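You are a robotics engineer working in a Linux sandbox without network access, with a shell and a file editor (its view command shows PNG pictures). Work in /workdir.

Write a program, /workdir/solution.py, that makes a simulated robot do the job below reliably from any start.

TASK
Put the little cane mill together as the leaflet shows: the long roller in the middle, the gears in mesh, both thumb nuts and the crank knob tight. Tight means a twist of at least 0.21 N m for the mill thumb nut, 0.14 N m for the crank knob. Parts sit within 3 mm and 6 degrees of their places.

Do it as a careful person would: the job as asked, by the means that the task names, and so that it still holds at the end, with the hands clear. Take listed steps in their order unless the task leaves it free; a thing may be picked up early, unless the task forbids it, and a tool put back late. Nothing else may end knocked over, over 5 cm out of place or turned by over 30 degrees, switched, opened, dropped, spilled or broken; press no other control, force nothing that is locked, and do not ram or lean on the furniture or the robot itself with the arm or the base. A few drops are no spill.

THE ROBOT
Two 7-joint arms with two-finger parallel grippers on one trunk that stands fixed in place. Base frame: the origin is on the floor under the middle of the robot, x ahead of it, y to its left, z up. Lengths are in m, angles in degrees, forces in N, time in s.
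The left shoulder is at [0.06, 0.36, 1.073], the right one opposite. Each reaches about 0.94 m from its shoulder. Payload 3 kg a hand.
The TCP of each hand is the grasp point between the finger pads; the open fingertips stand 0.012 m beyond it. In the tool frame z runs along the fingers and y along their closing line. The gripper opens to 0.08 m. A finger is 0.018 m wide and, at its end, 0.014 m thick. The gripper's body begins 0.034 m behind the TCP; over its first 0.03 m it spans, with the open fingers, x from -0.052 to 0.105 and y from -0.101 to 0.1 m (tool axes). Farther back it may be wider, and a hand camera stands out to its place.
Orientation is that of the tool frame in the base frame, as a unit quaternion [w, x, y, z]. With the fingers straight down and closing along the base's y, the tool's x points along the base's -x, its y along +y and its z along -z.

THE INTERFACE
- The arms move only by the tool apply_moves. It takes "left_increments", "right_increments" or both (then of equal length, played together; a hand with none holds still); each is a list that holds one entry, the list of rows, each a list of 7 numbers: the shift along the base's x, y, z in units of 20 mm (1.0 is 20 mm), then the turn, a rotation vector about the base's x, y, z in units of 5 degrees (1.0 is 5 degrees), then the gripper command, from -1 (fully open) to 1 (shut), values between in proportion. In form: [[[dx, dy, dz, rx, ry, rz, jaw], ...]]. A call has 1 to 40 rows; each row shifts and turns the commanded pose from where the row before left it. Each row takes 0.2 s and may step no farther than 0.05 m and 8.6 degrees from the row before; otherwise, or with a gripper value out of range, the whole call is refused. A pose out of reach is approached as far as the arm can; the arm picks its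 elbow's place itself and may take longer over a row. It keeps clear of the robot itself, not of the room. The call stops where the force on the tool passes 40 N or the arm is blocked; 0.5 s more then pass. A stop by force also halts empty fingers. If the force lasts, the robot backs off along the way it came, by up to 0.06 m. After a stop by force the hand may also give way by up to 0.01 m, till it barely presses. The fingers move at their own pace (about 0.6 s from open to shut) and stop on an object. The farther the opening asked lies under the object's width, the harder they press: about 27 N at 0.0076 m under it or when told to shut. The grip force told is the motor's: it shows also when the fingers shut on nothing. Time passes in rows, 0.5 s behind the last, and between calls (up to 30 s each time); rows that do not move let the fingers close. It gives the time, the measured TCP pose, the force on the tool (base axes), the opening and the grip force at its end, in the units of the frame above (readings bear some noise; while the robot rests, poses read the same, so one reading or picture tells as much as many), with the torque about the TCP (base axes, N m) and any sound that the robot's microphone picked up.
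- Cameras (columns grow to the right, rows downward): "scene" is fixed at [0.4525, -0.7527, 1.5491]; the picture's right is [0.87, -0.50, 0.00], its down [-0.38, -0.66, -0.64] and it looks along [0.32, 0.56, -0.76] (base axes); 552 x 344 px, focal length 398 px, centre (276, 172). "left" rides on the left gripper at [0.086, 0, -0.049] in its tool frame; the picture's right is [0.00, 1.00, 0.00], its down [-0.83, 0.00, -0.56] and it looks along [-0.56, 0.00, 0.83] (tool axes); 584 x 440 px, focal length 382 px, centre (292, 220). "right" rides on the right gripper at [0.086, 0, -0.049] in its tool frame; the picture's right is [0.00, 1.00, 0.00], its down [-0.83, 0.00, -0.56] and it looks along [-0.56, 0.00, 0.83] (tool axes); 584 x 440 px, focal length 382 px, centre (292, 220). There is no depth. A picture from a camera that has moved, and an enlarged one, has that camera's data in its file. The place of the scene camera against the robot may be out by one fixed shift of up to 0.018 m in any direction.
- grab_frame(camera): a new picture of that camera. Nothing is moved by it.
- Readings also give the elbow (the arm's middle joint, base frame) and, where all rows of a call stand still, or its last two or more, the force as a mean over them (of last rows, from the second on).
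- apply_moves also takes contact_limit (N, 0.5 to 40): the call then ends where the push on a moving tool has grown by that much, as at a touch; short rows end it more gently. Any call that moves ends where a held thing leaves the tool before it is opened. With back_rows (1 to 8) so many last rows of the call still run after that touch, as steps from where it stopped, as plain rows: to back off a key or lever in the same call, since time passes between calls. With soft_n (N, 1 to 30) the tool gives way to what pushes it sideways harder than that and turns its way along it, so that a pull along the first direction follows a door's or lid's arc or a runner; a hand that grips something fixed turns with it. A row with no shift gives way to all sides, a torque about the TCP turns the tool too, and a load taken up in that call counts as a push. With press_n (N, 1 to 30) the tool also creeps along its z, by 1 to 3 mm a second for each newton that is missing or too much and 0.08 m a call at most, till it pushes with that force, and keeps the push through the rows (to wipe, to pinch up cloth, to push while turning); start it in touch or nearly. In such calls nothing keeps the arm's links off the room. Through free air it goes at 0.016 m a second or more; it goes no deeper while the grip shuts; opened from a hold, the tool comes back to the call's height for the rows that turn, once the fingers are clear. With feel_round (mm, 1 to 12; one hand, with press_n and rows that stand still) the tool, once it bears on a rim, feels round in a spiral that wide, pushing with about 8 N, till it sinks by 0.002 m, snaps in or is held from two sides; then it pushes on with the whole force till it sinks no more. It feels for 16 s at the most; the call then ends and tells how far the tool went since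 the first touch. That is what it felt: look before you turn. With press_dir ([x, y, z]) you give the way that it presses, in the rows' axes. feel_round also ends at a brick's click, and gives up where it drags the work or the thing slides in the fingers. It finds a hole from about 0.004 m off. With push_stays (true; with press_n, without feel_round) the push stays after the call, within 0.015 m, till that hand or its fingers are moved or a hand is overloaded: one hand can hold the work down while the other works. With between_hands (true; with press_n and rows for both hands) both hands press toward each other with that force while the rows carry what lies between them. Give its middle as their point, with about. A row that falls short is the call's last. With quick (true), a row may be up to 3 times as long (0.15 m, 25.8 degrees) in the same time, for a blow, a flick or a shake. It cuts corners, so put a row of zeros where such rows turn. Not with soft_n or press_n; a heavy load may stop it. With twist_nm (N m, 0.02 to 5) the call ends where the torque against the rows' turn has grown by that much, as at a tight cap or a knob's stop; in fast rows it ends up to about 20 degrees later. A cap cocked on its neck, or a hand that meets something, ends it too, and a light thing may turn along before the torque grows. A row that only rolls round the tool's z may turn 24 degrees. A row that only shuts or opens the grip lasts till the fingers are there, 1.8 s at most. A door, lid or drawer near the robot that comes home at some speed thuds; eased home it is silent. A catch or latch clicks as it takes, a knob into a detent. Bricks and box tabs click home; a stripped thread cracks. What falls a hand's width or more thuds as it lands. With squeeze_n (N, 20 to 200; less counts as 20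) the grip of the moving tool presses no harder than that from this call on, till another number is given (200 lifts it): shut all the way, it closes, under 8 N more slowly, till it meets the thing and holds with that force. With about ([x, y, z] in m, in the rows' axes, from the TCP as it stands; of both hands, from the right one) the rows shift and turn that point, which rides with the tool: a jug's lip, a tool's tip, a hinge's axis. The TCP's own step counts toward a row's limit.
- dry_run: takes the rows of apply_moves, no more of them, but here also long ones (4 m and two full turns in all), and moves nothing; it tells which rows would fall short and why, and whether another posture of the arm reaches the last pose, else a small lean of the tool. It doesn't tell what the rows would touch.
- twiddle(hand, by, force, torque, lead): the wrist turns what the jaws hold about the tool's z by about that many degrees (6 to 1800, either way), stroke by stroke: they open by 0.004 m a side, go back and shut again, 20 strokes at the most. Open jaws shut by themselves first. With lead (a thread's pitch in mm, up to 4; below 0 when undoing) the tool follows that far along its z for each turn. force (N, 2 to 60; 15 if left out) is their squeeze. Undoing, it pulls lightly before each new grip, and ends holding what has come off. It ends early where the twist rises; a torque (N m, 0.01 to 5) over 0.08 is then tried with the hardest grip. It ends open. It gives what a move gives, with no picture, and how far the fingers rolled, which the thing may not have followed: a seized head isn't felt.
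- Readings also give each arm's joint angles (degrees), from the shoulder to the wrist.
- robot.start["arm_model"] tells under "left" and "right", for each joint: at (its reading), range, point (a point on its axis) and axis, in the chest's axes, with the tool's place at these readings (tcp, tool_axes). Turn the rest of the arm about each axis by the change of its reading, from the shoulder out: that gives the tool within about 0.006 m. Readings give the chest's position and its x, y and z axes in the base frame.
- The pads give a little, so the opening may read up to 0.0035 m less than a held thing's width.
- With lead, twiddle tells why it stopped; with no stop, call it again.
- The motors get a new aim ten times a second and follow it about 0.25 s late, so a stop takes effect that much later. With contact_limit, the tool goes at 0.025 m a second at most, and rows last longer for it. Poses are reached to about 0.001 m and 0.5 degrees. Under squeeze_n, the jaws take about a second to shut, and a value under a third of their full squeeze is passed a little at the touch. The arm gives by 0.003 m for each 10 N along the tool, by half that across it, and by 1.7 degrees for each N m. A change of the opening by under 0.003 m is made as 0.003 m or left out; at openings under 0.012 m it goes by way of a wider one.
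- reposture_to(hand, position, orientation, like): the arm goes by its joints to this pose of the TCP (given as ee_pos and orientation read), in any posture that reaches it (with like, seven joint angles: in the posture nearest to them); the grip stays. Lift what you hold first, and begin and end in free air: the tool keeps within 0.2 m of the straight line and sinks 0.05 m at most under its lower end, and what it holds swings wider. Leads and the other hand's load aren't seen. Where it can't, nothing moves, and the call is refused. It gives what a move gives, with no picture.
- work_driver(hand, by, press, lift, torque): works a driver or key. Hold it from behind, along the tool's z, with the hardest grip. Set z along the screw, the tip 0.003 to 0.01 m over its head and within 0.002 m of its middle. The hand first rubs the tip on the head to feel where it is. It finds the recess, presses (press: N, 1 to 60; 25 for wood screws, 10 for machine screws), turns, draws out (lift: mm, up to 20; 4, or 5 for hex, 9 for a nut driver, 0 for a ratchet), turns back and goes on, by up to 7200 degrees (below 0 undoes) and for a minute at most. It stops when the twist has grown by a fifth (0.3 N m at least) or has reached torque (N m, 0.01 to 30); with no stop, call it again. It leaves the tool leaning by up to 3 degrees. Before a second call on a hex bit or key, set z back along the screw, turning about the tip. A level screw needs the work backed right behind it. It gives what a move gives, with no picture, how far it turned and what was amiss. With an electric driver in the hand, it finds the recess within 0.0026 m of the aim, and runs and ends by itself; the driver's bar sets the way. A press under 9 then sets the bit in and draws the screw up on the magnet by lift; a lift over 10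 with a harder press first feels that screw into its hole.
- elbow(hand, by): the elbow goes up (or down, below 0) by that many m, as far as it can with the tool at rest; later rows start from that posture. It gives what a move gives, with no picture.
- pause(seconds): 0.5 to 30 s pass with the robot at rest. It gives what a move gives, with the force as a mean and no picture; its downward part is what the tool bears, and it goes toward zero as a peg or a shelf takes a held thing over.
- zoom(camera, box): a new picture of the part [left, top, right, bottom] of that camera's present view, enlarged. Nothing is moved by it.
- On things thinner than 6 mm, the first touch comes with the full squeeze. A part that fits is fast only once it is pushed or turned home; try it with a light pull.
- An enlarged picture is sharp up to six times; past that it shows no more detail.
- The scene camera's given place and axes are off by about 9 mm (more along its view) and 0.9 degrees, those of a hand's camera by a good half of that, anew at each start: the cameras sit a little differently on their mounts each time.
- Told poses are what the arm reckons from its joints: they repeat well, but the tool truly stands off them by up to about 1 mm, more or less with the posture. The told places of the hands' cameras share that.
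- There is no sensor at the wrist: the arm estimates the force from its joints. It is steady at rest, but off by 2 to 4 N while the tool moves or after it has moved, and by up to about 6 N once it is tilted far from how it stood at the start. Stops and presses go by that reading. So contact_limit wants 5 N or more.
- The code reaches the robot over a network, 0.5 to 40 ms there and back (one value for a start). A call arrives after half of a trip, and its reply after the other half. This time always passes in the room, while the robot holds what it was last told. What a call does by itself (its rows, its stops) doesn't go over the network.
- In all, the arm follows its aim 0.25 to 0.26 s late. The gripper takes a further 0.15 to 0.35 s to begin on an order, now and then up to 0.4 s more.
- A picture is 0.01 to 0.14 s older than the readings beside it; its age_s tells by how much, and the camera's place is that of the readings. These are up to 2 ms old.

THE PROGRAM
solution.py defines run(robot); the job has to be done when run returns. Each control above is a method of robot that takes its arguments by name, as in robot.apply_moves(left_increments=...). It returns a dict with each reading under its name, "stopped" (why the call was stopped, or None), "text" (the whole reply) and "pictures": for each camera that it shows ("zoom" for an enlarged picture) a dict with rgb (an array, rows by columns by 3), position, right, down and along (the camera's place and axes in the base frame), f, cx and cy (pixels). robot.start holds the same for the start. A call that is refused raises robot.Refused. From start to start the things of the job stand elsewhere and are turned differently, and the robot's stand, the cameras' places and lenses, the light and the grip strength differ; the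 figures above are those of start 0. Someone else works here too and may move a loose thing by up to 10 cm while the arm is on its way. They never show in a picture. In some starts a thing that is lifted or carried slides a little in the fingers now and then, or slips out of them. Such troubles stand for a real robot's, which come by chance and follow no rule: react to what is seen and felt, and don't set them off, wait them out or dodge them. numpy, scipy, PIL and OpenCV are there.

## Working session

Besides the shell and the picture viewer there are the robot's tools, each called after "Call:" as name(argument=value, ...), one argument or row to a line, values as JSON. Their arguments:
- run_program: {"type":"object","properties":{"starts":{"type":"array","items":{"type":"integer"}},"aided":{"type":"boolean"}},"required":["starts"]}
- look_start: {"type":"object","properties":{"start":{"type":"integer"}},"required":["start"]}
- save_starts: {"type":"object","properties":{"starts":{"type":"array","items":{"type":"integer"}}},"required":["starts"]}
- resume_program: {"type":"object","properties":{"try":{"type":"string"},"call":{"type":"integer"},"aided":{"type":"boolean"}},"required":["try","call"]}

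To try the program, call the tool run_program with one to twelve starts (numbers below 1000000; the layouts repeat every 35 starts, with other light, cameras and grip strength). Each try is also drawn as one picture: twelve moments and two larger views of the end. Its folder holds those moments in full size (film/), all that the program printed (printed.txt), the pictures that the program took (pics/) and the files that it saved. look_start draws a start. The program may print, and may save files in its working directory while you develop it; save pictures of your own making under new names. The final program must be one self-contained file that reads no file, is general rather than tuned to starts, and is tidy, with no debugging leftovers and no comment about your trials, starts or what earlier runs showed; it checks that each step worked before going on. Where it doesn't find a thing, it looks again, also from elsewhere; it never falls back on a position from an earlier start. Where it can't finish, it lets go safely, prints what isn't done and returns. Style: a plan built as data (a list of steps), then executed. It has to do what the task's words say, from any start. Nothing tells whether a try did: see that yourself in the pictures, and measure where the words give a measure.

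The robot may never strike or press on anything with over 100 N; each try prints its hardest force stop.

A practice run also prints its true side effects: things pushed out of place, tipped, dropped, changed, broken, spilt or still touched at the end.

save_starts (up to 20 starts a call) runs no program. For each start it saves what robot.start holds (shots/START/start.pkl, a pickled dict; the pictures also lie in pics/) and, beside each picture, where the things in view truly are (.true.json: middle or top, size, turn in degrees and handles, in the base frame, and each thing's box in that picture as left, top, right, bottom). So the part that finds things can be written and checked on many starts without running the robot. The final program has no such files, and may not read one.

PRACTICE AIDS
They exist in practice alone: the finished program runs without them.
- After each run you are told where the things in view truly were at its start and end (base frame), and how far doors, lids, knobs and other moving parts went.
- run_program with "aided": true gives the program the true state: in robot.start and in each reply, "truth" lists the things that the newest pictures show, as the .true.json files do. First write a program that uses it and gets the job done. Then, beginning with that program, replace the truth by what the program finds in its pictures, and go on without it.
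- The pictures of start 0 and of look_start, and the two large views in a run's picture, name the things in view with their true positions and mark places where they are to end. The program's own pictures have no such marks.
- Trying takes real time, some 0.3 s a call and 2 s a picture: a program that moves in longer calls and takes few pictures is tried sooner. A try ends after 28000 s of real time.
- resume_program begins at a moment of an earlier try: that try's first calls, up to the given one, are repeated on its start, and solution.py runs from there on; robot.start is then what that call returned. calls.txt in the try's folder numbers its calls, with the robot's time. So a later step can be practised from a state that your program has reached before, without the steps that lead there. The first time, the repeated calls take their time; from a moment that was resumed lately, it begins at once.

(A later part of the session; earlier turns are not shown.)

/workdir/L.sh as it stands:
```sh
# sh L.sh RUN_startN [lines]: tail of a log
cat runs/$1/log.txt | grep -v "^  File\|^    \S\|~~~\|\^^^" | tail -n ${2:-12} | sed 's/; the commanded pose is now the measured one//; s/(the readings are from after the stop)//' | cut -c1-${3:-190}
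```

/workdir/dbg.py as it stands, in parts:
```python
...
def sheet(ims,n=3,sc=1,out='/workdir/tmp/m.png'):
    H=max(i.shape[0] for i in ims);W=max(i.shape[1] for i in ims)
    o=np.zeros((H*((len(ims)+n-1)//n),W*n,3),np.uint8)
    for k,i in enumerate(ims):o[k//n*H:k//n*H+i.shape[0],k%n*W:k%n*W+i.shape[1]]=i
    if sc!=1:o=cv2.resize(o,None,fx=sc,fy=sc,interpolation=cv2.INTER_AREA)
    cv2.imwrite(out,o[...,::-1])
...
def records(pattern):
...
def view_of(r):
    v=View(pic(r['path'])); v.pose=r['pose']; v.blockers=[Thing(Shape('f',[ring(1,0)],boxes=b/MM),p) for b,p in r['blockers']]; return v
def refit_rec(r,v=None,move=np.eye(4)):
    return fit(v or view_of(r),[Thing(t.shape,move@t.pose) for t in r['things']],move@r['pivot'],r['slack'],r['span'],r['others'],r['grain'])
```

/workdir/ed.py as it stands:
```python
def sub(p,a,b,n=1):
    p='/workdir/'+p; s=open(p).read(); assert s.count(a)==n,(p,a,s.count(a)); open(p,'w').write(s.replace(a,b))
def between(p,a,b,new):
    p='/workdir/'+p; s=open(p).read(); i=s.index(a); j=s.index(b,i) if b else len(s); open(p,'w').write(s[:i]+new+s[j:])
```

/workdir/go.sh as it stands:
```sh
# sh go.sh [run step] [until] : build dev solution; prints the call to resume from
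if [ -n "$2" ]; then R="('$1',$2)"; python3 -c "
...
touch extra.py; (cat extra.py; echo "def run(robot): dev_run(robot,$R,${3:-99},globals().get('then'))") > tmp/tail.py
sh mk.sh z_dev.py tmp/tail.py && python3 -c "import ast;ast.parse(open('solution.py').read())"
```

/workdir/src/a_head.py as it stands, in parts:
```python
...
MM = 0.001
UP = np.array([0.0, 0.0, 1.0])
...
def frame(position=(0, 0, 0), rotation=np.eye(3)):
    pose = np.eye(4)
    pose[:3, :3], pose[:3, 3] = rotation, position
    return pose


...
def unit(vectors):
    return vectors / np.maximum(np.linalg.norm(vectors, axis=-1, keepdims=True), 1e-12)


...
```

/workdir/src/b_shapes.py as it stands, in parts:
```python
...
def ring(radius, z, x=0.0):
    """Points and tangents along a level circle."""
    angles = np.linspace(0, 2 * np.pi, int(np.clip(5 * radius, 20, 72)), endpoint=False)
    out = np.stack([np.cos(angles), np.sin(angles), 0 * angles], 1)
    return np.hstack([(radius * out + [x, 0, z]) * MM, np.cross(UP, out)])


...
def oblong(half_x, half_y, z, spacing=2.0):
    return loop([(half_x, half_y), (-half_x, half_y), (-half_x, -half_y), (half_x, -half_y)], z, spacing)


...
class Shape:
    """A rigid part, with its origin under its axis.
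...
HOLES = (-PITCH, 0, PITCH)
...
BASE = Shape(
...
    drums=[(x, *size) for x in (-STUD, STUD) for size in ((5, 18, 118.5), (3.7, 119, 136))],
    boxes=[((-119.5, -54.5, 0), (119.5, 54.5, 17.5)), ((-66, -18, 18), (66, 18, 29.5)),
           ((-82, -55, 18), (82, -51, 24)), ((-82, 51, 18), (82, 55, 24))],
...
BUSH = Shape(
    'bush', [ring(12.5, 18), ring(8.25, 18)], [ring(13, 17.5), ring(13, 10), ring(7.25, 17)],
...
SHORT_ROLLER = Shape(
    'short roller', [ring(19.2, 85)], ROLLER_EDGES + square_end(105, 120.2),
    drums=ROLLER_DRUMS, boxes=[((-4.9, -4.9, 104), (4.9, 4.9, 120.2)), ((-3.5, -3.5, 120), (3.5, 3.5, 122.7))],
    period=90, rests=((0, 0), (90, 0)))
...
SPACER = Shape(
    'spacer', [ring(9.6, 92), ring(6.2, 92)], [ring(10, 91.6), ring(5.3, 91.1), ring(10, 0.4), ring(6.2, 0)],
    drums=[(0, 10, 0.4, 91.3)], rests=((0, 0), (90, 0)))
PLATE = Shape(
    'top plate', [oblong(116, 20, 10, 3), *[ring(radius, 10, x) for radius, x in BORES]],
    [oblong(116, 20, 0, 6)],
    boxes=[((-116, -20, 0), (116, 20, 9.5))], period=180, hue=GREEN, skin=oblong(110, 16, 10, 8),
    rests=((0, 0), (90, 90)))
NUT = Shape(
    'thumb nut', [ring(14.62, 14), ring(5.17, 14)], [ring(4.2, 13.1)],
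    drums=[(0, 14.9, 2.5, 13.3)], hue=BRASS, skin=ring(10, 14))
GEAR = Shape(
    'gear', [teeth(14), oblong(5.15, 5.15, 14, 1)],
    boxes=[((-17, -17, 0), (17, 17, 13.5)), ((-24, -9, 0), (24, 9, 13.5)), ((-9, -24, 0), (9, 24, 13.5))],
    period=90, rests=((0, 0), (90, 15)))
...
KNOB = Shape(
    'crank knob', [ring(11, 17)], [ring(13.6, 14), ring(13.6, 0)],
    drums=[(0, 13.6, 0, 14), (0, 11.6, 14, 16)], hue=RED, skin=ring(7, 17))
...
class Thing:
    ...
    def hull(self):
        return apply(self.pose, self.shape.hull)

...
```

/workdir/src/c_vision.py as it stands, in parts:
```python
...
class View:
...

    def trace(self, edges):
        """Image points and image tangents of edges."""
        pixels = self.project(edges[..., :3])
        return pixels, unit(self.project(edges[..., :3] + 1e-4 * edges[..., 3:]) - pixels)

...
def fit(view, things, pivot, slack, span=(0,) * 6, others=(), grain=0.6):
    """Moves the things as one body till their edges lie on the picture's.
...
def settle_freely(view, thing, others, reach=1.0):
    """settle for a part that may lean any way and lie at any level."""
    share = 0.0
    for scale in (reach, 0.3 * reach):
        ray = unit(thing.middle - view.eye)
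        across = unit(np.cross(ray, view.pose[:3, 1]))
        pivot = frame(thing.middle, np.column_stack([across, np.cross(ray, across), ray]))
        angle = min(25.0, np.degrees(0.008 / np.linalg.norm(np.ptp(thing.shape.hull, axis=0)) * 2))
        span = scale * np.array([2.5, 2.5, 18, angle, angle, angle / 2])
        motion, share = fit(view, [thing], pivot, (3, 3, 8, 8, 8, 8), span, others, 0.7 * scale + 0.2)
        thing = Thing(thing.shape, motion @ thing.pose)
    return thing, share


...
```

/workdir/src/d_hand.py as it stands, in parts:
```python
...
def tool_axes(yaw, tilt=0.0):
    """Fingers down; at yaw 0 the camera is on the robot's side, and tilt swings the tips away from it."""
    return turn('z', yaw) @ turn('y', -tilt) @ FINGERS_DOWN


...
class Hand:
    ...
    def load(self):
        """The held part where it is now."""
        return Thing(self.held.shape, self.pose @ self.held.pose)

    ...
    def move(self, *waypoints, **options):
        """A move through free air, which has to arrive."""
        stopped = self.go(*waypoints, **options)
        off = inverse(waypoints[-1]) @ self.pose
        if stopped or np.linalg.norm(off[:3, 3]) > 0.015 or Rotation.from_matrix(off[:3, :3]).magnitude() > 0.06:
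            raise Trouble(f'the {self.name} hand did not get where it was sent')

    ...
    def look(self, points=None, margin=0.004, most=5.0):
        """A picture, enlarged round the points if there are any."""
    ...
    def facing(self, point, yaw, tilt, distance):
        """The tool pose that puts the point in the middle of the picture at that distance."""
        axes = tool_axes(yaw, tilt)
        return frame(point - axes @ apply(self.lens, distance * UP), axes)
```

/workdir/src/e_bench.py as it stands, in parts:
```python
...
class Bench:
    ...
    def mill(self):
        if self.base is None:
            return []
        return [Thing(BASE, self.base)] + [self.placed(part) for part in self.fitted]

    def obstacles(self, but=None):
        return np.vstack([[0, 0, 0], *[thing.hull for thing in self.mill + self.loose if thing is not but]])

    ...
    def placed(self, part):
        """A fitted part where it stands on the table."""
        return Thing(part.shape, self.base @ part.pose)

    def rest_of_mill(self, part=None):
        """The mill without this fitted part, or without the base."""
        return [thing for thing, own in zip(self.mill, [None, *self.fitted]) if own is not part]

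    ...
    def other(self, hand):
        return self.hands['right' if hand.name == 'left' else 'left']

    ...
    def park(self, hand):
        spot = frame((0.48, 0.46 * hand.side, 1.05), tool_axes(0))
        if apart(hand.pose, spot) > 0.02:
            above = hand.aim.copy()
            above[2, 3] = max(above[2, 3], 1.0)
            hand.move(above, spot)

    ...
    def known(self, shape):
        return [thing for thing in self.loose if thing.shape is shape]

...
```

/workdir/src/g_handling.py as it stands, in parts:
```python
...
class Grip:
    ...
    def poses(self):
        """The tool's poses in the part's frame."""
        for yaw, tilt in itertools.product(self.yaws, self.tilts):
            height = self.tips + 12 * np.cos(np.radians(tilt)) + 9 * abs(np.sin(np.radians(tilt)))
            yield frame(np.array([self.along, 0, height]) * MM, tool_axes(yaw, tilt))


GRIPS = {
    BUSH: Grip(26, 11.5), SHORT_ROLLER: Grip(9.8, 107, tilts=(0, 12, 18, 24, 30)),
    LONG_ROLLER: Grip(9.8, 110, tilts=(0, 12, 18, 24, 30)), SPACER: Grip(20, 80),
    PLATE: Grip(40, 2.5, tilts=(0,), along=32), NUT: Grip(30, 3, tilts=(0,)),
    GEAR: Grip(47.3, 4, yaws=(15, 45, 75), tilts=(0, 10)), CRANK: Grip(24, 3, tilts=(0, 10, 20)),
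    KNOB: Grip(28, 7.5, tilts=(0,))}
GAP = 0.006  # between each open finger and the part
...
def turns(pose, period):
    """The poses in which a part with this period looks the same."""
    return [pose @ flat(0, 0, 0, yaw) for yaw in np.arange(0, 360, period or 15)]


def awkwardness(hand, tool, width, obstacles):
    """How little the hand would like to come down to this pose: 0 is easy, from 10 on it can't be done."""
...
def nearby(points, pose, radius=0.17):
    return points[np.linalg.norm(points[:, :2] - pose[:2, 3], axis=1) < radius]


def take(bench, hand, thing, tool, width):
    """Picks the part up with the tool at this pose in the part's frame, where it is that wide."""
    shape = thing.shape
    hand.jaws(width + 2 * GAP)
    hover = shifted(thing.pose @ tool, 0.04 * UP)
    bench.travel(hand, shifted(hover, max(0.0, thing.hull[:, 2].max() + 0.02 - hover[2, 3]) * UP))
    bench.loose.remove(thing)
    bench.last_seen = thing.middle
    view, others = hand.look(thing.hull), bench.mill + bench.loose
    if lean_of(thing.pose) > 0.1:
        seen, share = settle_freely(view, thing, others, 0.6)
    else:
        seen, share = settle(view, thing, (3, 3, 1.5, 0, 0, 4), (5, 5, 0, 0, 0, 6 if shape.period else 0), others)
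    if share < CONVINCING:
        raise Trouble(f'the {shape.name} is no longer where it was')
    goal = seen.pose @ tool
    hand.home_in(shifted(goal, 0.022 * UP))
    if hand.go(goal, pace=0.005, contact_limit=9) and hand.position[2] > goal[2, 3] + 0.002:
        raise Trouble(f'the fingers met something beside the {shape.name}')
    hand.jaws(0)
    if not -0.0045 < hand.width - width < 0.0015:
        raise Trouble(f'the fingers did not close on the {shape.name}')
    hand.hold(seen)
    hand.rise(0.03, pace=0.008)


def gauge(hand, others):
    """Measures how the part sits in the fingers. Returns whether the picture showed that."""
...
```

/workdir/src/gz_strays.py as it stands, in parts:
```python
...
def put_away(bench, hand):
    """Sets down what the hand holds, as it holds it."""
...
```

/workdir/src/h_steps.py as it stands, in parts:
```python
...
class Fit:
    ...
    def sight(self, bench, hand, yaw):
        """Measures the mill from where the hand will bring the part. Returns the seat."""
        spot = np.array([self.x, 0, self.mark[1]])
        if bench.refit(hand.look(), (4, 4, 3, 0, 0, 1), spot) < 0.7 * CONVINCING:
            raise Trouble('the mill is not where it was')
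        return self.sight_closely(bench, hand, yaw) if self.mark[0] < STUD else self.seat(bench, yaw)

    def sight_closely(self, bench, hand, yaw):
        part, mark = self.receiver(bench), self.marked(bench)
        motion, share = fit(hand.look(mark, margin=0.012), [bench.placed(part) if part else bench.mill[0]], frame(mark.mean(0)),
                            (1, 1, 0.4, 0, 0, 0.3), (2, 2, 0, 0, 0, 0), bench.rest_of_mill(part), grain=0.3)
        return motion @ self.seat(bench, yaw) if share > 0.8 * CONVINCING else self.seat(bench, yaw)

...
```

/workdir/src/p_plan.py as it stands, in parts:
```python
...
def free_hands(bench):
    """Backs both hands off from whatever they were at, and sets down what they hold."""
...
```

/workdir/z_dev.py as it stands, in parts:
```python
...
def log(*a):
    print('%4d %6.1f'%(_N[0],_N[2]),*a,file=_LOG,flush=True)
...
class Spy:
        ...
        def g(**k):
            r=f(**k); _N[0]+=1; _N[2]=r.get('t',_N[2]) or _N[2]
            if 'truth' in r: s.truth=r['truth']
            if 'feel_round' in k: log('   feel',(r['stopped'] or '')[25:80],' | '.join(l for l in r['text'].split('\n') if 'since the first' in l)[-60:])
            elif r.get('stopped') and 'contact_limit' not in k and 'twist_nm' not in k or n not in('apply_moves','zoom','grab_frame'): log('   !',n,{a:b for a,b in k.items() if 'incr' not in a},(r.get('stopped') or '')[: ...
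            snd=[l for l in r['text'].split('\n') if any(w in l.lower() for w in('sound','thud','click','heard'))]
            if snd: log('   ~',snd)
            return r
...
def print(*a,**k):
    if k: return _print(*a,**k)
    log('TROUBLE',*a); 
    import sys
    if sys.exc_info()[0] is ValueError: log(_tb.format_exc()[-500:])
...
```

```bash
cd /workdir && python3 - <<'EOF'
from ed import *
sub('src/c_vision.py','''    def trace(self, edges):''','''    def facing(self, point):
        """A frame at the point whose z runs along the line of sight."""
        ray = unit(point - self.eye)
        across = unit(np.cross(ray, self.pose[:3, 1]))
        return frame(point, np.column_stack([across, np.cross(ray, across), ray]))

    def trace(self, edges):''')
sub('src/c_vision.py','''        ray = unit(thing.middle - view.eye)
        across = unit(np.cross(ray, view.pose[:3, 1]))
        pivot = frame(thing.middle, np.column_stack([across, np.cross(ray, across), ray]))
''','''        pivot = view.facing(thing.middle)
''')
sub('src/h_steps.py','''        motion, share = fit(hand.look(mark, margin=0.012), [bench.placed(part) if part else bench.mill[0]], frame(mark.mean(0)),
                            (1, 1, 0.4, 0, 0, 0.3), (2, 2, 0, 0, 0, 0), bench.rest_of_mill(part), grain=0.3)
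''','''        view = hand.look(mark, margin=0.012)
        motion, share = fit(view, [bench.placed(part) if part else bench.mill[0]], view.facing(mark.mean(0)),
                            (1, 1, 0.1, 0, 0, 0), (2, 2, 0, 0, 0, 0), bench.rest_of_mill(part), grain=0.3)
''')
EOF
cat > holes2.py <<'EOF'
from dbg import *
cases=pickle.load(open('tmp/cases.pkl','rb')); recs={(r['run'],r['n'],r['who'][-1]):r for r in records('031_*')}
VV={}
def V(r): 
    if r['path'] not in VV: VV[r['path']]=view_of(r)
    return VV[r['path']]
def ev(tag,which):
    out=[]
    for run,n1,n2,truth in cases:
        rf,cl=recs[run,n1,'refit'],recs[run,n2,'sight_closely']
        if cl['things'][0].shape is not which: continue
        v=V(cl); c=truth[:3,3]+.010*UP; h=unit((c-v.eye)*[1,1,0]); s=np.cross(UP,h)
        m,sh=refit_rec(rf,V(rf)); p=(m@rf['pivot'])[:3,3]; move=frame(p+.0005*UP-cl['pivot'][:3,3])
        c2=dict(cl,pivot=v.facing(cl['pivot'][:3,3]),slack=(1,1,.1,0,0,0))
        m2,sh2=refit_rec(c2,v,move); q=(m2@move@cl['pivot'])[:3,3]-.0005*UP
        out.append([*(np.array([(e-c)@a for e in (p,q) for a in (h,s,UP)])*1e3),sh,sh2])
    print(tag,'mean',np.mean(out,0),'std',np.std(out,0)[:6])
ev('base',BASE)
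for hx,hy,r in ((116,20,10.6),(115.7,19.7,10.6),(115.7,19.7,10.5),(115.5,19.5,10.5)):
    n=Shape('top plate',[oblong(hx,hy,10,3),*[ring(q,10,x) for q,x in [(r,x) for x in HOLES]+[(5.9,-100),(5.9,100)]]],[oblong(hx,hy+.2,0.2,6)],boxes=[((-116,-20,0.3),(116,20,9.5))])
    PLATE.top,PLATE.edges=n.top,n.edges; ev((hx,hy,r),PLATE)
EOF
python3 holes2.py
```

```text
base mean [ 0.1  -0.07 -0.2   0.19 -0.09 -0.24  0.84  0.87] std [0.6  0.49 0.35 0.69 0.39 0.38]
(116, 20, 10.6) mean [ 0.79  0.02 -0.91  0.9  -0.07 -0.81  0.65  0.91] std [0.76 0.48 0.77 0.84 0.47 0.63]
(115.7, 19.7, 10.6) mean [ 0.64 -0.01 -0.78  0.73 -0.07 -0.64  0.67  0.97] std [0.68 0.44 0.69 0.79 0.45 0.52]
(115.7, 19.7, 10.5) mean [ 0.6  -0.03 -0.76  0.68 -0.15 -0.65  0.67  0.93] std [0.72 0.43 0.69 0.82 0.46 0.53]
(115.5, 19.5, 10.5) mean [ 0.43 -0.01 -0.6   0.51 -0.09 -0.44  0.66  0.92] std [0.77 0.42 0.79 0.93 0.47 0.59]
```

```bash
cd /workdir && python3 - <<'EOF'
from ed import *
sub('src/b_shapes.py',"[oblong(116, 20, 10, 3),","[oblong(115.7, 19.7, 10, 3),")
sub('src/b_shapes.py',"[oblong(116, 20, 0, 6)]","[oblong(115.9, 19.9, 0.2, 6)]")
sub('src/b_shapes.py',"boxes=[((-116, -20, 0), (116, 20, 9.5))]","boxes=[((-116, -20, 0.3), (116, 20, 9.5))]")
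sub('src/g_handling.py',"(5, 5, 0, 0, 0, 6 if shape.period else 0)","(5, 5, 2, 0, 0, 6 if shape.period else 0)")
EOF
cat > extra.py <<'EOF'
def then(b):
    out=[]
    for name,shape in (('left',BUSH),('left',GEAR),('left',SHORT_ROLLER),('right',NUT),('right',KNOB),('right',SPACER)):
      try:
        h=b.hands[name]; o=b.other(h); g=GRIPS[shape]; w=g.width*MM
        _,t,t.pose,tool=min([(awkwardness(h,p@tool,w+2*GAP,nearby(b.obstacles(but=t),t.pose))+6*(1+tool[2,2]),t,p,tool) for t in b.known(shape) for tool in g.poses() for p in turns(t.pose,shape.period)],key=first)
        take(b,h,t,tool,w); gauge(h,[]); back=h.aim.copy(); high=back.copy(); high[2,3]=1.1
        h.move(high,frame((.6,.14*h.side if shape in(SHORT_ROLLER,SPACER) else .06*h.side,1.1),tool_axes(-90*h.side,55)))
        foot=h.load.pose[:3,3]; V=[]
        for tilt,yaw in ((62,0),(40,25)):
            o.move(o.facing(foot,(-90+yaw)*o.side,tilt,.22)); v=o.look(h.load.hull[h.held.shape.hull[:,2]<.03],margin=.006)
            V.append(dict(rgb=v.rgb,pose=v.pose,f=v.f,centre=v.centre))
        out.append((shape.name,h.load.pose,V)); _pickle.dump(out,open('under.pkl','wb'))
        b.park(o); h.move(high); put_away(b,h)
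      except Trouble as e: log('TROUBLE',e); free_hands(b)
EOF
sh go.sh "" "" 3
```

```text
(no output)
```

Call:
run_program(
  starts=[4],
)

```text
start 4: the program ran to its end; ended at 488 s after 334 calls; force stops 0; side effects: none; picture: runs/036_start4/film.png
truly, at the start (base frame, m): cane mill base middle [0.8, -0.034, 0.799], turned 152.0 degrees; mill bush middle [0.769, 0.336, 0.743], turned -88.0 degrees; mill bush middle [0.709, 0.334, 0.743], turned -88.0 degrees; short mill roller middle [0.849, 0.339, 0.797], turned -88.0 degrees; mill gear middle [0.639, 0.332, 0.741], turned -88.0 degrees; mill bush middle [0.768, 0.23, 0.743], turned 49.0 degrees; mill bush middle [0.718, 0.287, 0.743], turned -178.0 degrees; long mill roller middle [0.855, 0.169, 0.81], turned -88.0 degrees; mill gear middle [0.642, 0.247, 0.741], turned -88.0 degrees; mill bush middle [0.775, 0.166, 0.743], turned -88.0 degrees; mill bush middle [0.715, 0.164, 0.743], turned -88.0 degrees; short mill roller middle [0.852, 0.254, 0.797], turned -88.0 degrees; mill gear middle [0.645, 0.162, 0.741], turned -88.0 degrees; mill spacer middle [0.859, -0.362, 0.78], turned -92.0 degrees; mill spacer middle [0.856, -0.422, 0.78], turned -92.0 degrees; mill top plate middle [0.734, -0.312, 0.747], turned -92.0 degrees
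truly, at the end (base frame, m): cane mill base middle [0.677, -0.03, 0.799], turned 179.0 degrees; short mill roller middle [0.848, 0.339, 0.797], turned -90.0 degrees; long mill roller middle [0.855, 0.169, 0.81], turned -88.0 degrees; short mill roller middle [0.852, 0.254, 0.797], turned -88.0 degrees; mill spacer middle [0.859, -0.362, 0.78], turned -92.0 degrees; mill spacer middle [0.856, -0.421, 0.78], turned -91.0 degrees; mill top plate middle [0.734, -0.312, 0.747], turned -92.0 degrees; mill crank middle [0.809, -0.343, 0.764], turned -101.0 degrees; mill thumb nut middle [0.649, -0.223, 0.741], turned -107.0 degrees; mill thumb nut middle [0.649, -0.309, 0.741], turned -92.0 degrees; crank knob middle [0.644, -0.393, 0.742], turned -92.0 degrees; mill gear tray middle [0.749, -0.313, 0.743], turned -92.0 degrees; striped tea towel middle [1.071, -0.432, 0.753], its own corners [[1.115, -0.314, 0.731], [1.071, -0.451, 0.731], [0.996, -0.512, 0.731], [1.128, -0.428, 0.765]], 20% lying open; cane mill leaflet middle [1.093, -0.084, 0.863], turned -79.0 degrees
```

```bash
cd /workdir; sh L.sh 036_start4 40 150 | grep -v "fit \|in hand"; cat > und.py <<'EOF'
from crk import *
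U=pickle.load(open('runs/036_start4/under.pkl','rb'))
if __name__=='__main__':
    sheet([d['rgb'] for n,p,Vs in U for d in Vs],4,.62)
EOF
python3 und.py
```

```text
 217  297.3    grip w 46.7 F 34 [642.1 246.5 749.7 y-13 t0]
 226  315.7    set down left from [641.4 246.4 1100.0 y-13 t0] to [641.1 245.7 735.5 y-15.2 l3.4] [642.5 245.8 751.8 y-0 t3] 0.0
 229  322.6    lower short -0.7 dxy [ 0.  -0.1] dF [-0.1  0.7  1.1] [642.5 245.7 751.1 y0 t3]
 241  335.4    grip w 9.5 F 34 [848.9 338.7 856.4 y2 t12]
 250  355.6    set down left from [848.8 338.3 1100.6 y2 t12] to [848.9 338.4 735.2 y2.2 l0.0] [848.2 338.5 855.9 y1 t12] 0.016
 256  365.2    lower short 0.6 dxy [0.4 0.1] dF [ 1.5 -2.3  4.3] [848.8 338.7 856.3 y0 t12]
 268  378.4    grip w 28.5 F 34 [650.5 -224.3 747.8 y15 t0]
 277  396.1    set down right from [650.0 -224.1 1100.0 y15 t0] to [648.7 -224.1 733.8 y-0.0 l8.7] [650.0 -223.9 748.4 y0 t9] 0.0
 280  403.2    lower short 0.6 dxy [0.4 0.4] dF [ 3.5  1.5 -0.8] [650.4 -223.5 749.0 y-0 t9]
 292  415.4    grip w 26.9 F 34 [644.6 -394.4 752.7 y0 t0]
 301  434.1    set down right from [644.0 -394.4 1099.5 y0 t0] to [643.1 -393.8 734.9 y0.0 l3.8] [642.9 -393.5 754.9 y0 t3] 0.0
 305  441.7    lower short -1.7 dxy [ 0.6 -0.1] dF [-5.  -0.9  5. ] [643.5 -393.6 753.2 y0 t3]
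 318  455.4    grip w 19.6 F 34 [855.7 -422.6 826.5 y-4 t10]
 327  475.2    set down right from [855.4 -421.5 1099.3 y-4 t10] to [854.3 -421.3 732.9 y-3.5 l0.0] [854.1 -421.0 826.0 y-3 t10] 0.04
 332  485.1    lower short 0.2 dxy [ 0.9 -0.5] dF [0.9 1.4 3. ] [854.9 -421.6 826.4 y-3 t10]
```

View /workdir/tmp/m.png

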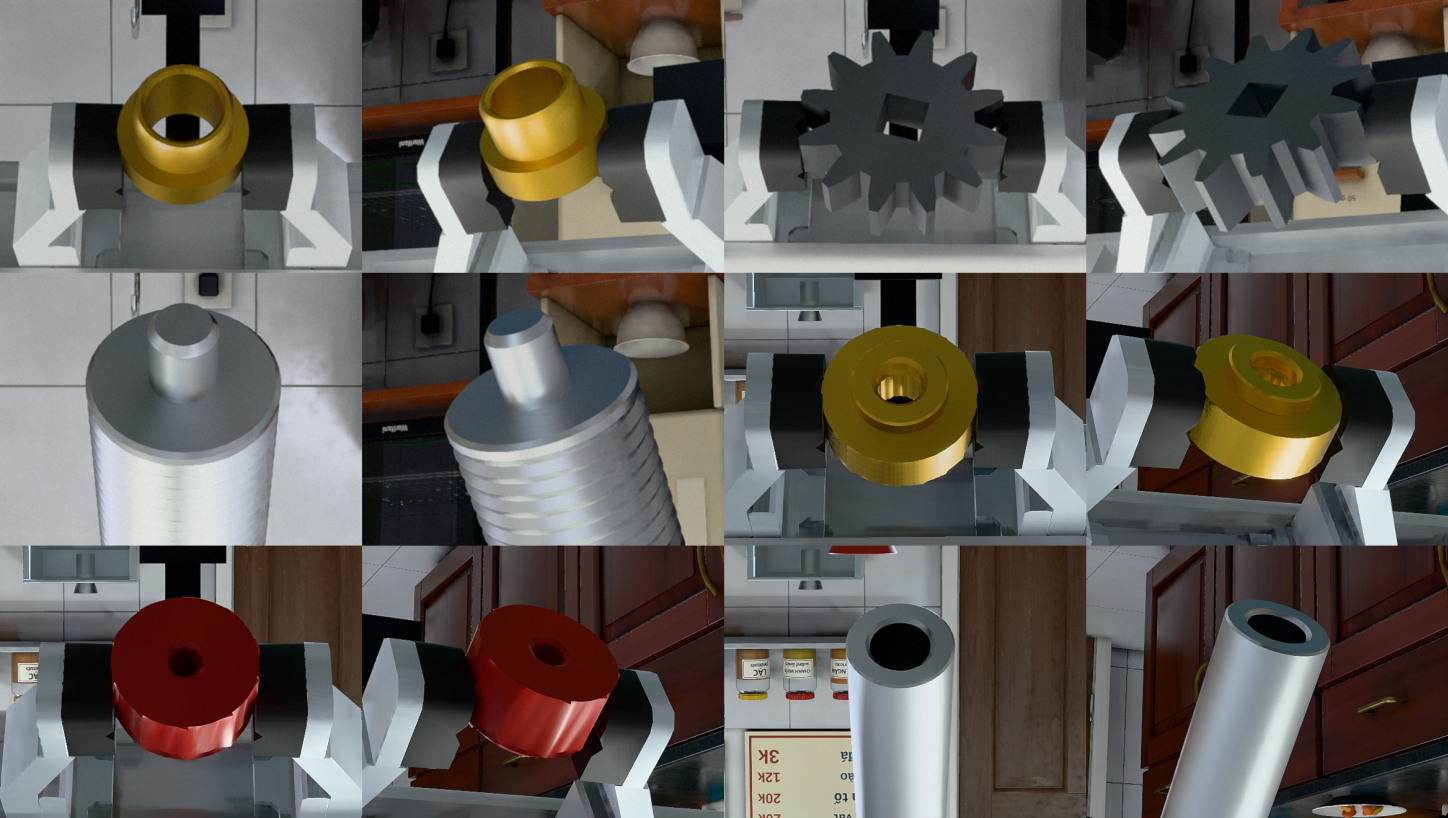

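```bash
cd /workdir && : > extra.py && wc -l src/*.py && cat mk.sh go.sh && cat src/a_head.py src/b_shapes.py
```

```text
   86 src/a_head.py
  173 src/b_shapes.py
  349 src/c_vision.py
  236 src/d_hand.py
  223 src/e_bench.py
  132 src/f_tow.py
  122 src/g_handling.py
  163 src/gz_strays.py
  298 src/h_steps.py
   73 src/p_plan.py
 1855 total
cat $(ls src/[a-y]*_*.py | LC_ALL=C sort) "$@" > solution.py
# sh go.sh [run step] [until] : build dev solution; prints the call to resume from
if [ -n "$2" ]; then R="('$1',$2)"; python3 -c "
import pickle,glob;f=glob.glob('/workdir/runs/$1*')[0];print(f,'call',pickle.load(open(f+'/s%02d.pkl'%$2,'rb'))['n'])"; else R=None; fi
touch extra.py; (cat extra.py; echo "def run(robot): dev_run(robot,$R,${3:-99},globals().get('then'))") > tmp/tail.py
sh mk.sh z_dev.py tmp/tail.py && python3 -c "import ast;ast.parse(open('solution.py').read())"
"""Assembles the little cane mill as its leaflet shows.

Every part is found with a hand camera by fitting its edges, is measured again in the
fingers, and is set down relative to the mill as the same camera sees it.
Part dimensions are in mm; everything else is in m, degrees and N.
"""
import itertools
from dataclasses import dataclass, field

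import cv2
import numpy as np
from scipy.optimize import least_squares
from scipy.spatial import cKDTree
from scipy.spatial.transform import Rotation

MM = 0.001
UP = np.array([0.0, 0.0, 1.0])


class Trouble(Exception):
    """A step did not work out."""


# ---------------------------------------------------------------- poses

def turn(axis, degrees):
    """Rotation matrix about 'x', 'y' or 'z'."""
    return Rotation.from_euler(axis, degrees, degrees=True).as_matrix()


def frame(position=(0, 0, 0), rotation=np.eye(3)):
    pose = np.eye(4)
    pose[:3, :3], pose[:3, 3] = rotation, position
    return pose


def flat(x, y, z, yaw=0.0):
    return frame((x, y, z), turn('z', yaw))


def shifted(pose, shift):
    return frame(pose[:3, 3] + shift, pose[:3, :3])


def inverse(pose):
    return frame(-pose[:3, :3].T @ pose[:3, 3], pose[:3, :3].T)


def apply(pose, points):
    return np.asarray(points) @ pose[:3, :3].T + pose[:3, 3]


def yaw_of(pose):
    return float(np.degrees(np.arctan2(pose[1, 0], pose[0, 0])))


def upright(pose):
    return flat(*pose[:3, 3], yaw_of(pose))


def lean_of(pose):
    """Angle between a part's axis and the vertical."""
    return float(np.degrees(np.arccos(np.clip(pose[2, 2], -1, 1))))


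def heading(degrees):
    return np.array([np.cos(np.radians(degrees)), np.sin(np.radians(degrees)), 0.0])


def wrap(angle, period=360.0):
    return (angle + period / 2) % period - period / 2


def unit(vectors):
    return vectors / np.maximum(np.linalg.norm(vectors, axis=-1, keepdims=True), 1e-12)


def first(row):
    return row[0]


def apart(a, b):
    """Horizontal distance of two poses."""
    return float(np.linalg.norm(a[:2, 3] - b[:2, 3]))


# ---------------------------------------------------------------- the parts

def ring(radius, z, x=0.0):
    """Points and tangents along a level circle."""
    angles = np.linspace(0, 2 * np.pi, int(np.clip(5 * radius, 20, 72)), endpoint=False)
    out = np.stack([np.cos(angles), np.sin(angles), 0 * angles], 1)
    return np.hstack([(radius * out + [x, 0, z]) * MM, np.cross(UP, out)])


def line(start, end, spacing=2.0):
    """Points and tangents along a straight edge."""
    start, end = np.array(start, float), np.array(end, float)
    count = max(2, int(np.linalg.norm(end - start) / spacing))
    points = start + (np.arange(count)[:, None] + 0.5) / count * (end - start)
    return np.hstack([points * MM, np.tile(unit(end - start), (count, 1))])


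def loop(corners, z, spacing=2.0):
    return np.vstack([line((*a, z), (*b, z), spacing) for a, b in zip(corners, corners[1:] + corners[:1])])


def oblong(half_x, half_y, z, spacing=2.0):
    return loop([(half_x, half_y), (-half_x, half_y), (-half_x, -half_y), (half_x, -half_y)], z, spacing)


def square_end(low, high):
    """Edges of a roller's square with its chamfered end."""
    corners = list(itertools.product((-1, 1), repeat=2))
    return [oblong(4.9, 4.9, high, 0.7), oblong(3.4, 3.4, high + 2.5, 0.7),
            *[line((4.9 * i, 4.9 * j, low), (4.9 * i, 4.9 * j, high), 1.0) for i, j in corners]]


def teeth(z):
    flank = [(16.3, -2.95), (21.0, -2.2), (24.2, -1.1), (24.2, 1.1), (21.0, 2.2), (16.3, 2.95)]
    return loop([tuple(turn('z', 30 * k)[:2, :2] @ p) for k in range(12) for p in flank], z)


@dataclass(eq=False)
class Shape:
    """A rigid part, with its origin under its axis.

    top: the level edges by which it is searched for; more: its other edges;
    drums: (x, radius, low, high); boxes: (low corner, high corner);
    period: the turn about its axis after which it looks the same (0 if round);
    hue: range of its top's hue in degrees (None for bare steel), sampled at the points in skin;
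    rests: the ways in which it can lie, each as a pitch and, before that, a roll about its axis.
    """
    name: str
    top: list
    more: list = field(default_factory=list)
    drums: list = field(default_factory=list)
    boxes: list = field(default_factory=list)
    period: float = 0
    hue: tuple = None
    skin: np.ndarray = None
    rests: tuple = ((0, 0), (90, 0), (180, 0))

    def __post_init__(self):
        self.top = np.vstack(self.top)
        self.height = self.top[0, 2]
        self.edges = np.vstack([self.top, *self.more])
        self.drums = np.reshape(self.drums, (-1, 4)) * MM
        self.boxes = np.reshape(self.boxes, (-1, 2, 3)) * MM
        hull = [ring(r / MM, z / MM, x / MM)[::2, :3] for x, r, low, high in self.drums
                for z in np.linspace(low, high, 2 + int((high - low) / 0.008))]
        for low, high in self.boxes:
            grid = [np.linspace(a, b, 2 + int((b - a) / 0.008)) for a, b in zip(low, high)]
            hull.append(np.array(list(itertools.product(*grid))))
        self.hull = np.vstack(hull)
        self.middle = (self.hull.min(0) + self.hull.max(0)) / 2
        self.radius = np.linalg.norm(self.top[:, :2], axis=1).max()
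        self.round_top = np.abs((self.top[:, :3] * self.top[:, 3:]).sum(1)).max() < 1e-6

    def outline(self, eye):
        """All edges, with the drums' sides as they show from the eye (in the part's frame)."""
        found = [self.edges]
        for x, radius, low, high in self.drums:
            distance = np.hypot(eye[0] - x, eye[1])
            if distance > 1.5 * radius:
                for side in (-1, 1):
                    angle = np.arctan2(eye[1], eye[0] - x) + side * np.arccos(radius / distance)
                    foot = np.array([x + radius * np.cos(angle), radius * np.sin(angle), 0])
                    found.append(line((foot + low * UP) / MM, (foot + high * UP) / MM, 1.5))
        return np.vstack(found)

    def hides(self, points, eye, give=0.25 * MM):
        """Which points lie behind this part, seen from the eye (all in the part's frame)."""
        rays = eye - points
        rays = np.where(np.abs(rays) < 1e-9, 1e-9, rays)
        hidden = np.zeros(len(points), bool)
        for x, radius, low, high in self.drums:
            ends = np.sort((np.array([[low + give], [high - give]]) - points[:, 2]) / rays[:, 2], axis=0)
            first, last = np.maximum(ends[0], 0), np.minimum(ends[1], 1)
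            start = points[:, :2] - [x, 0]
            nearest = np.clip(-(start * rays[:, :2]).sum(1) / (rays[:, :2] ** 2).sum(1), first, last)
            miss = np.linalg.norm(start + nearest[:, None] * rays[:, :2], axis=1)
            hidden |= (first < last) & (miss < radius - give)
        for low, high in self.boxes:
            a, b = (low + give - points) / rays, (high - give - points) / rays
            hidden |= np.maximum(np.minimum(a, b).max(1), 0) < np.minimum(np.maximum(a, b).min(1), 1)
        return hidden


GREEN, BRASS, RED, WOOD, BLUE = (95, 175), (28, 72), (-25, 15), (10, 48), (190, 240)
PITCH, STUD = 42, 100
HOLES = (-PITCH, 0, PITCH)
BORES = [(10.6, x) for x in HOLES] + [(5.95, -STUD), (5.95, STUD)]

BASE = Shape(
    'base', [oblong(66, 18, 30), *[ring(10.55, 30, x) for x in HOLES]],
    [oblong(119.4, 54.4, 17.6, 8), *[ring(3, 138, x) for x in (-STUD, STUD)]],
    drums=[(x, *size) for x in (-STUD, STUD) for size in ((5, 18, 118.5), (3.7, 119, 136))],
    boxes=[((-119.5, -54.5, 0), (119.5, 54.5, 17.5)), ((-66, -18, 18), (66, 18, 29.5)),
           ((-82, -55, 18), (82, -51, 24)), ((-82, 51, 18), (82, 55, 24))],
    period=180, hue=GREEN, skin=oblong(60, 14, 30, 8))
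BASE_OUTLINE = Shape(
    'base', [oblong(119.4, 54.4, 17.6)], boxes=BASE.boxes / MM, period=180, hue=GREEN, skin=oblong(110, 45, 18, 12))
BUSH = Shape(
    'bush', [ring(12.5, 18), ring(8.25, 18)], [ring(13, 17.5), ring(13, 10), ring(7.25, 17)],
    drums=[(0, 13, 10, 17.2), (0, 9.8, 1, 10)], hue=BRASS, skin=ring(10.4, 18))
ROLLER_EDGES = [ring(20, 84.1), ring(7, 85), ring(7, 103.5), ring(20, 16)]
ROLLER_DRUMS = [(0, 20, 15.7, 84.2), (0, 19.4, 84.2, 85), (0, 7, 85, 103.5), (0, 7, 1, 15)]
SHORT_ROLLER = Shape(
    'short roller', [ring(19.2, 85)], ROLLER_EDGES + square_end(105, 120.2),
    drums=ROLLER_DRUMS, boxes=[((-4.9, -4.9, 104), (4.9, 4.9, 120.2)), ((-3.5, -3.5, 120), (3.5, 3.5, 122.7))],
    period=90, rests=((0, 0), (90, 0)))
LONG_ROLLER = Shape(
    'long roller', [ring(19.2, 85)], ROLLER_EDGES + square_end(105, 132.2) + [ring(2, 147.6)],
    drums=ROLLER_DRUMS + [(0, 2.8, 135, 147.3)],
    boxes=[((-4.9, -4.9, 104), (4.9, 4.9, 132.2)), ((-3.5, -3.5, 132), (3.5, 3.5, 134.7))],
    period=90, rests=((0, 0), (90, 0)))
SPACER = Shape(
    'spacer', [ring(9.6, 92), ring(6.2, 92)], [ring(10, 91.6), ring(5.3, 91.1), ring(10, 0.4), ring(6.2, 0)],
    drums=[(0, 10, 0.4, 91.3)], rests=((0, 0), (90, 0)))
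PLATE = Shape(
    'top plate', [oblong(115.7, 19.7, 10, 3), *[ring(radius, 10, x) for radius, x in BORES]],
    [oblong(115.9, 19.9, 0.2, 6)],
    boxes=[((-116, -20, 0.3), (116, 20, 9.5))], period=180, hue=GREEN, skin=oblong(110, 16, 10, 8),
    rests=((0, 0), (90, 90)))
NUT = Shape(
    'thumb nut', [ring(14.62, 14), ring(5.17, 14)], [ring(4.2, 13.1)],
    drums=[(0, 14.9, 2.5, 13.3)], hue=BRASS, skin=ring(10, 14))
GEAR = Shape(
    'gear', [teeth(14), oblong(5.15, 5.15, 14, 1)],
    boxes=[((-17, -17, 0), (17, 17, 13.5)), ((-24, -9, 0), (24, 9, 13.5)), ((-9, -24, 0), (9, 24, 13.5))],
    period=90, rests=((0, 0), (90, 15)))
CRANK = Shape(
    'crank', [ring(11.7, 15), oblong(5.15, 5.15, 15, 1), *[line((13, y, 15), (66, y, 15)) for y in (-7.3, 7.3)]],
    [ring(8.5, 64.2, 74), ring(11.7, 0), oblong(5.15, 5.15, 0, 1), *[line((13, y, 7.3), (80, y, 7.3), 3) for y in (-7.9, 7.9)]],
    drums=[(0, 12, 0.3, 14.7), (74, 10.25, 25, 53)], boxes=[((11, -8, 7.3), (82.5, 8, 14.7)), ((68, -6, 15), (80, 6, 64))],
    period=360, hue=WOOD, skin=np.vstack([ring(4, z, 74) for z in (30, 50)]),
    rests=((0, 0), *itertools.product((55, 75, 95), (90, -90))))
KNOB = Shape(
    'crank knob', [ring(11, 17)], [ring(13.6, 14), ring(13.6, 0)],
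    drums=[(0, 13.6, 0, 14), (0, 11.6, 14, 16)], hue=RED, skin=ring(7, 17))


@dataclass(eq=False)
class Thing:
    shape: Shape
    pose: np.ndarray

    @property
    def hull(self):
        return apply(self.pose, self.shape.hull)

    @property
    def middle(self):
        return apply(self.pose, self.shape.middle)

    @property
    def top(self):
        return apply(self.pose, self.shape.top[:, :3])
```

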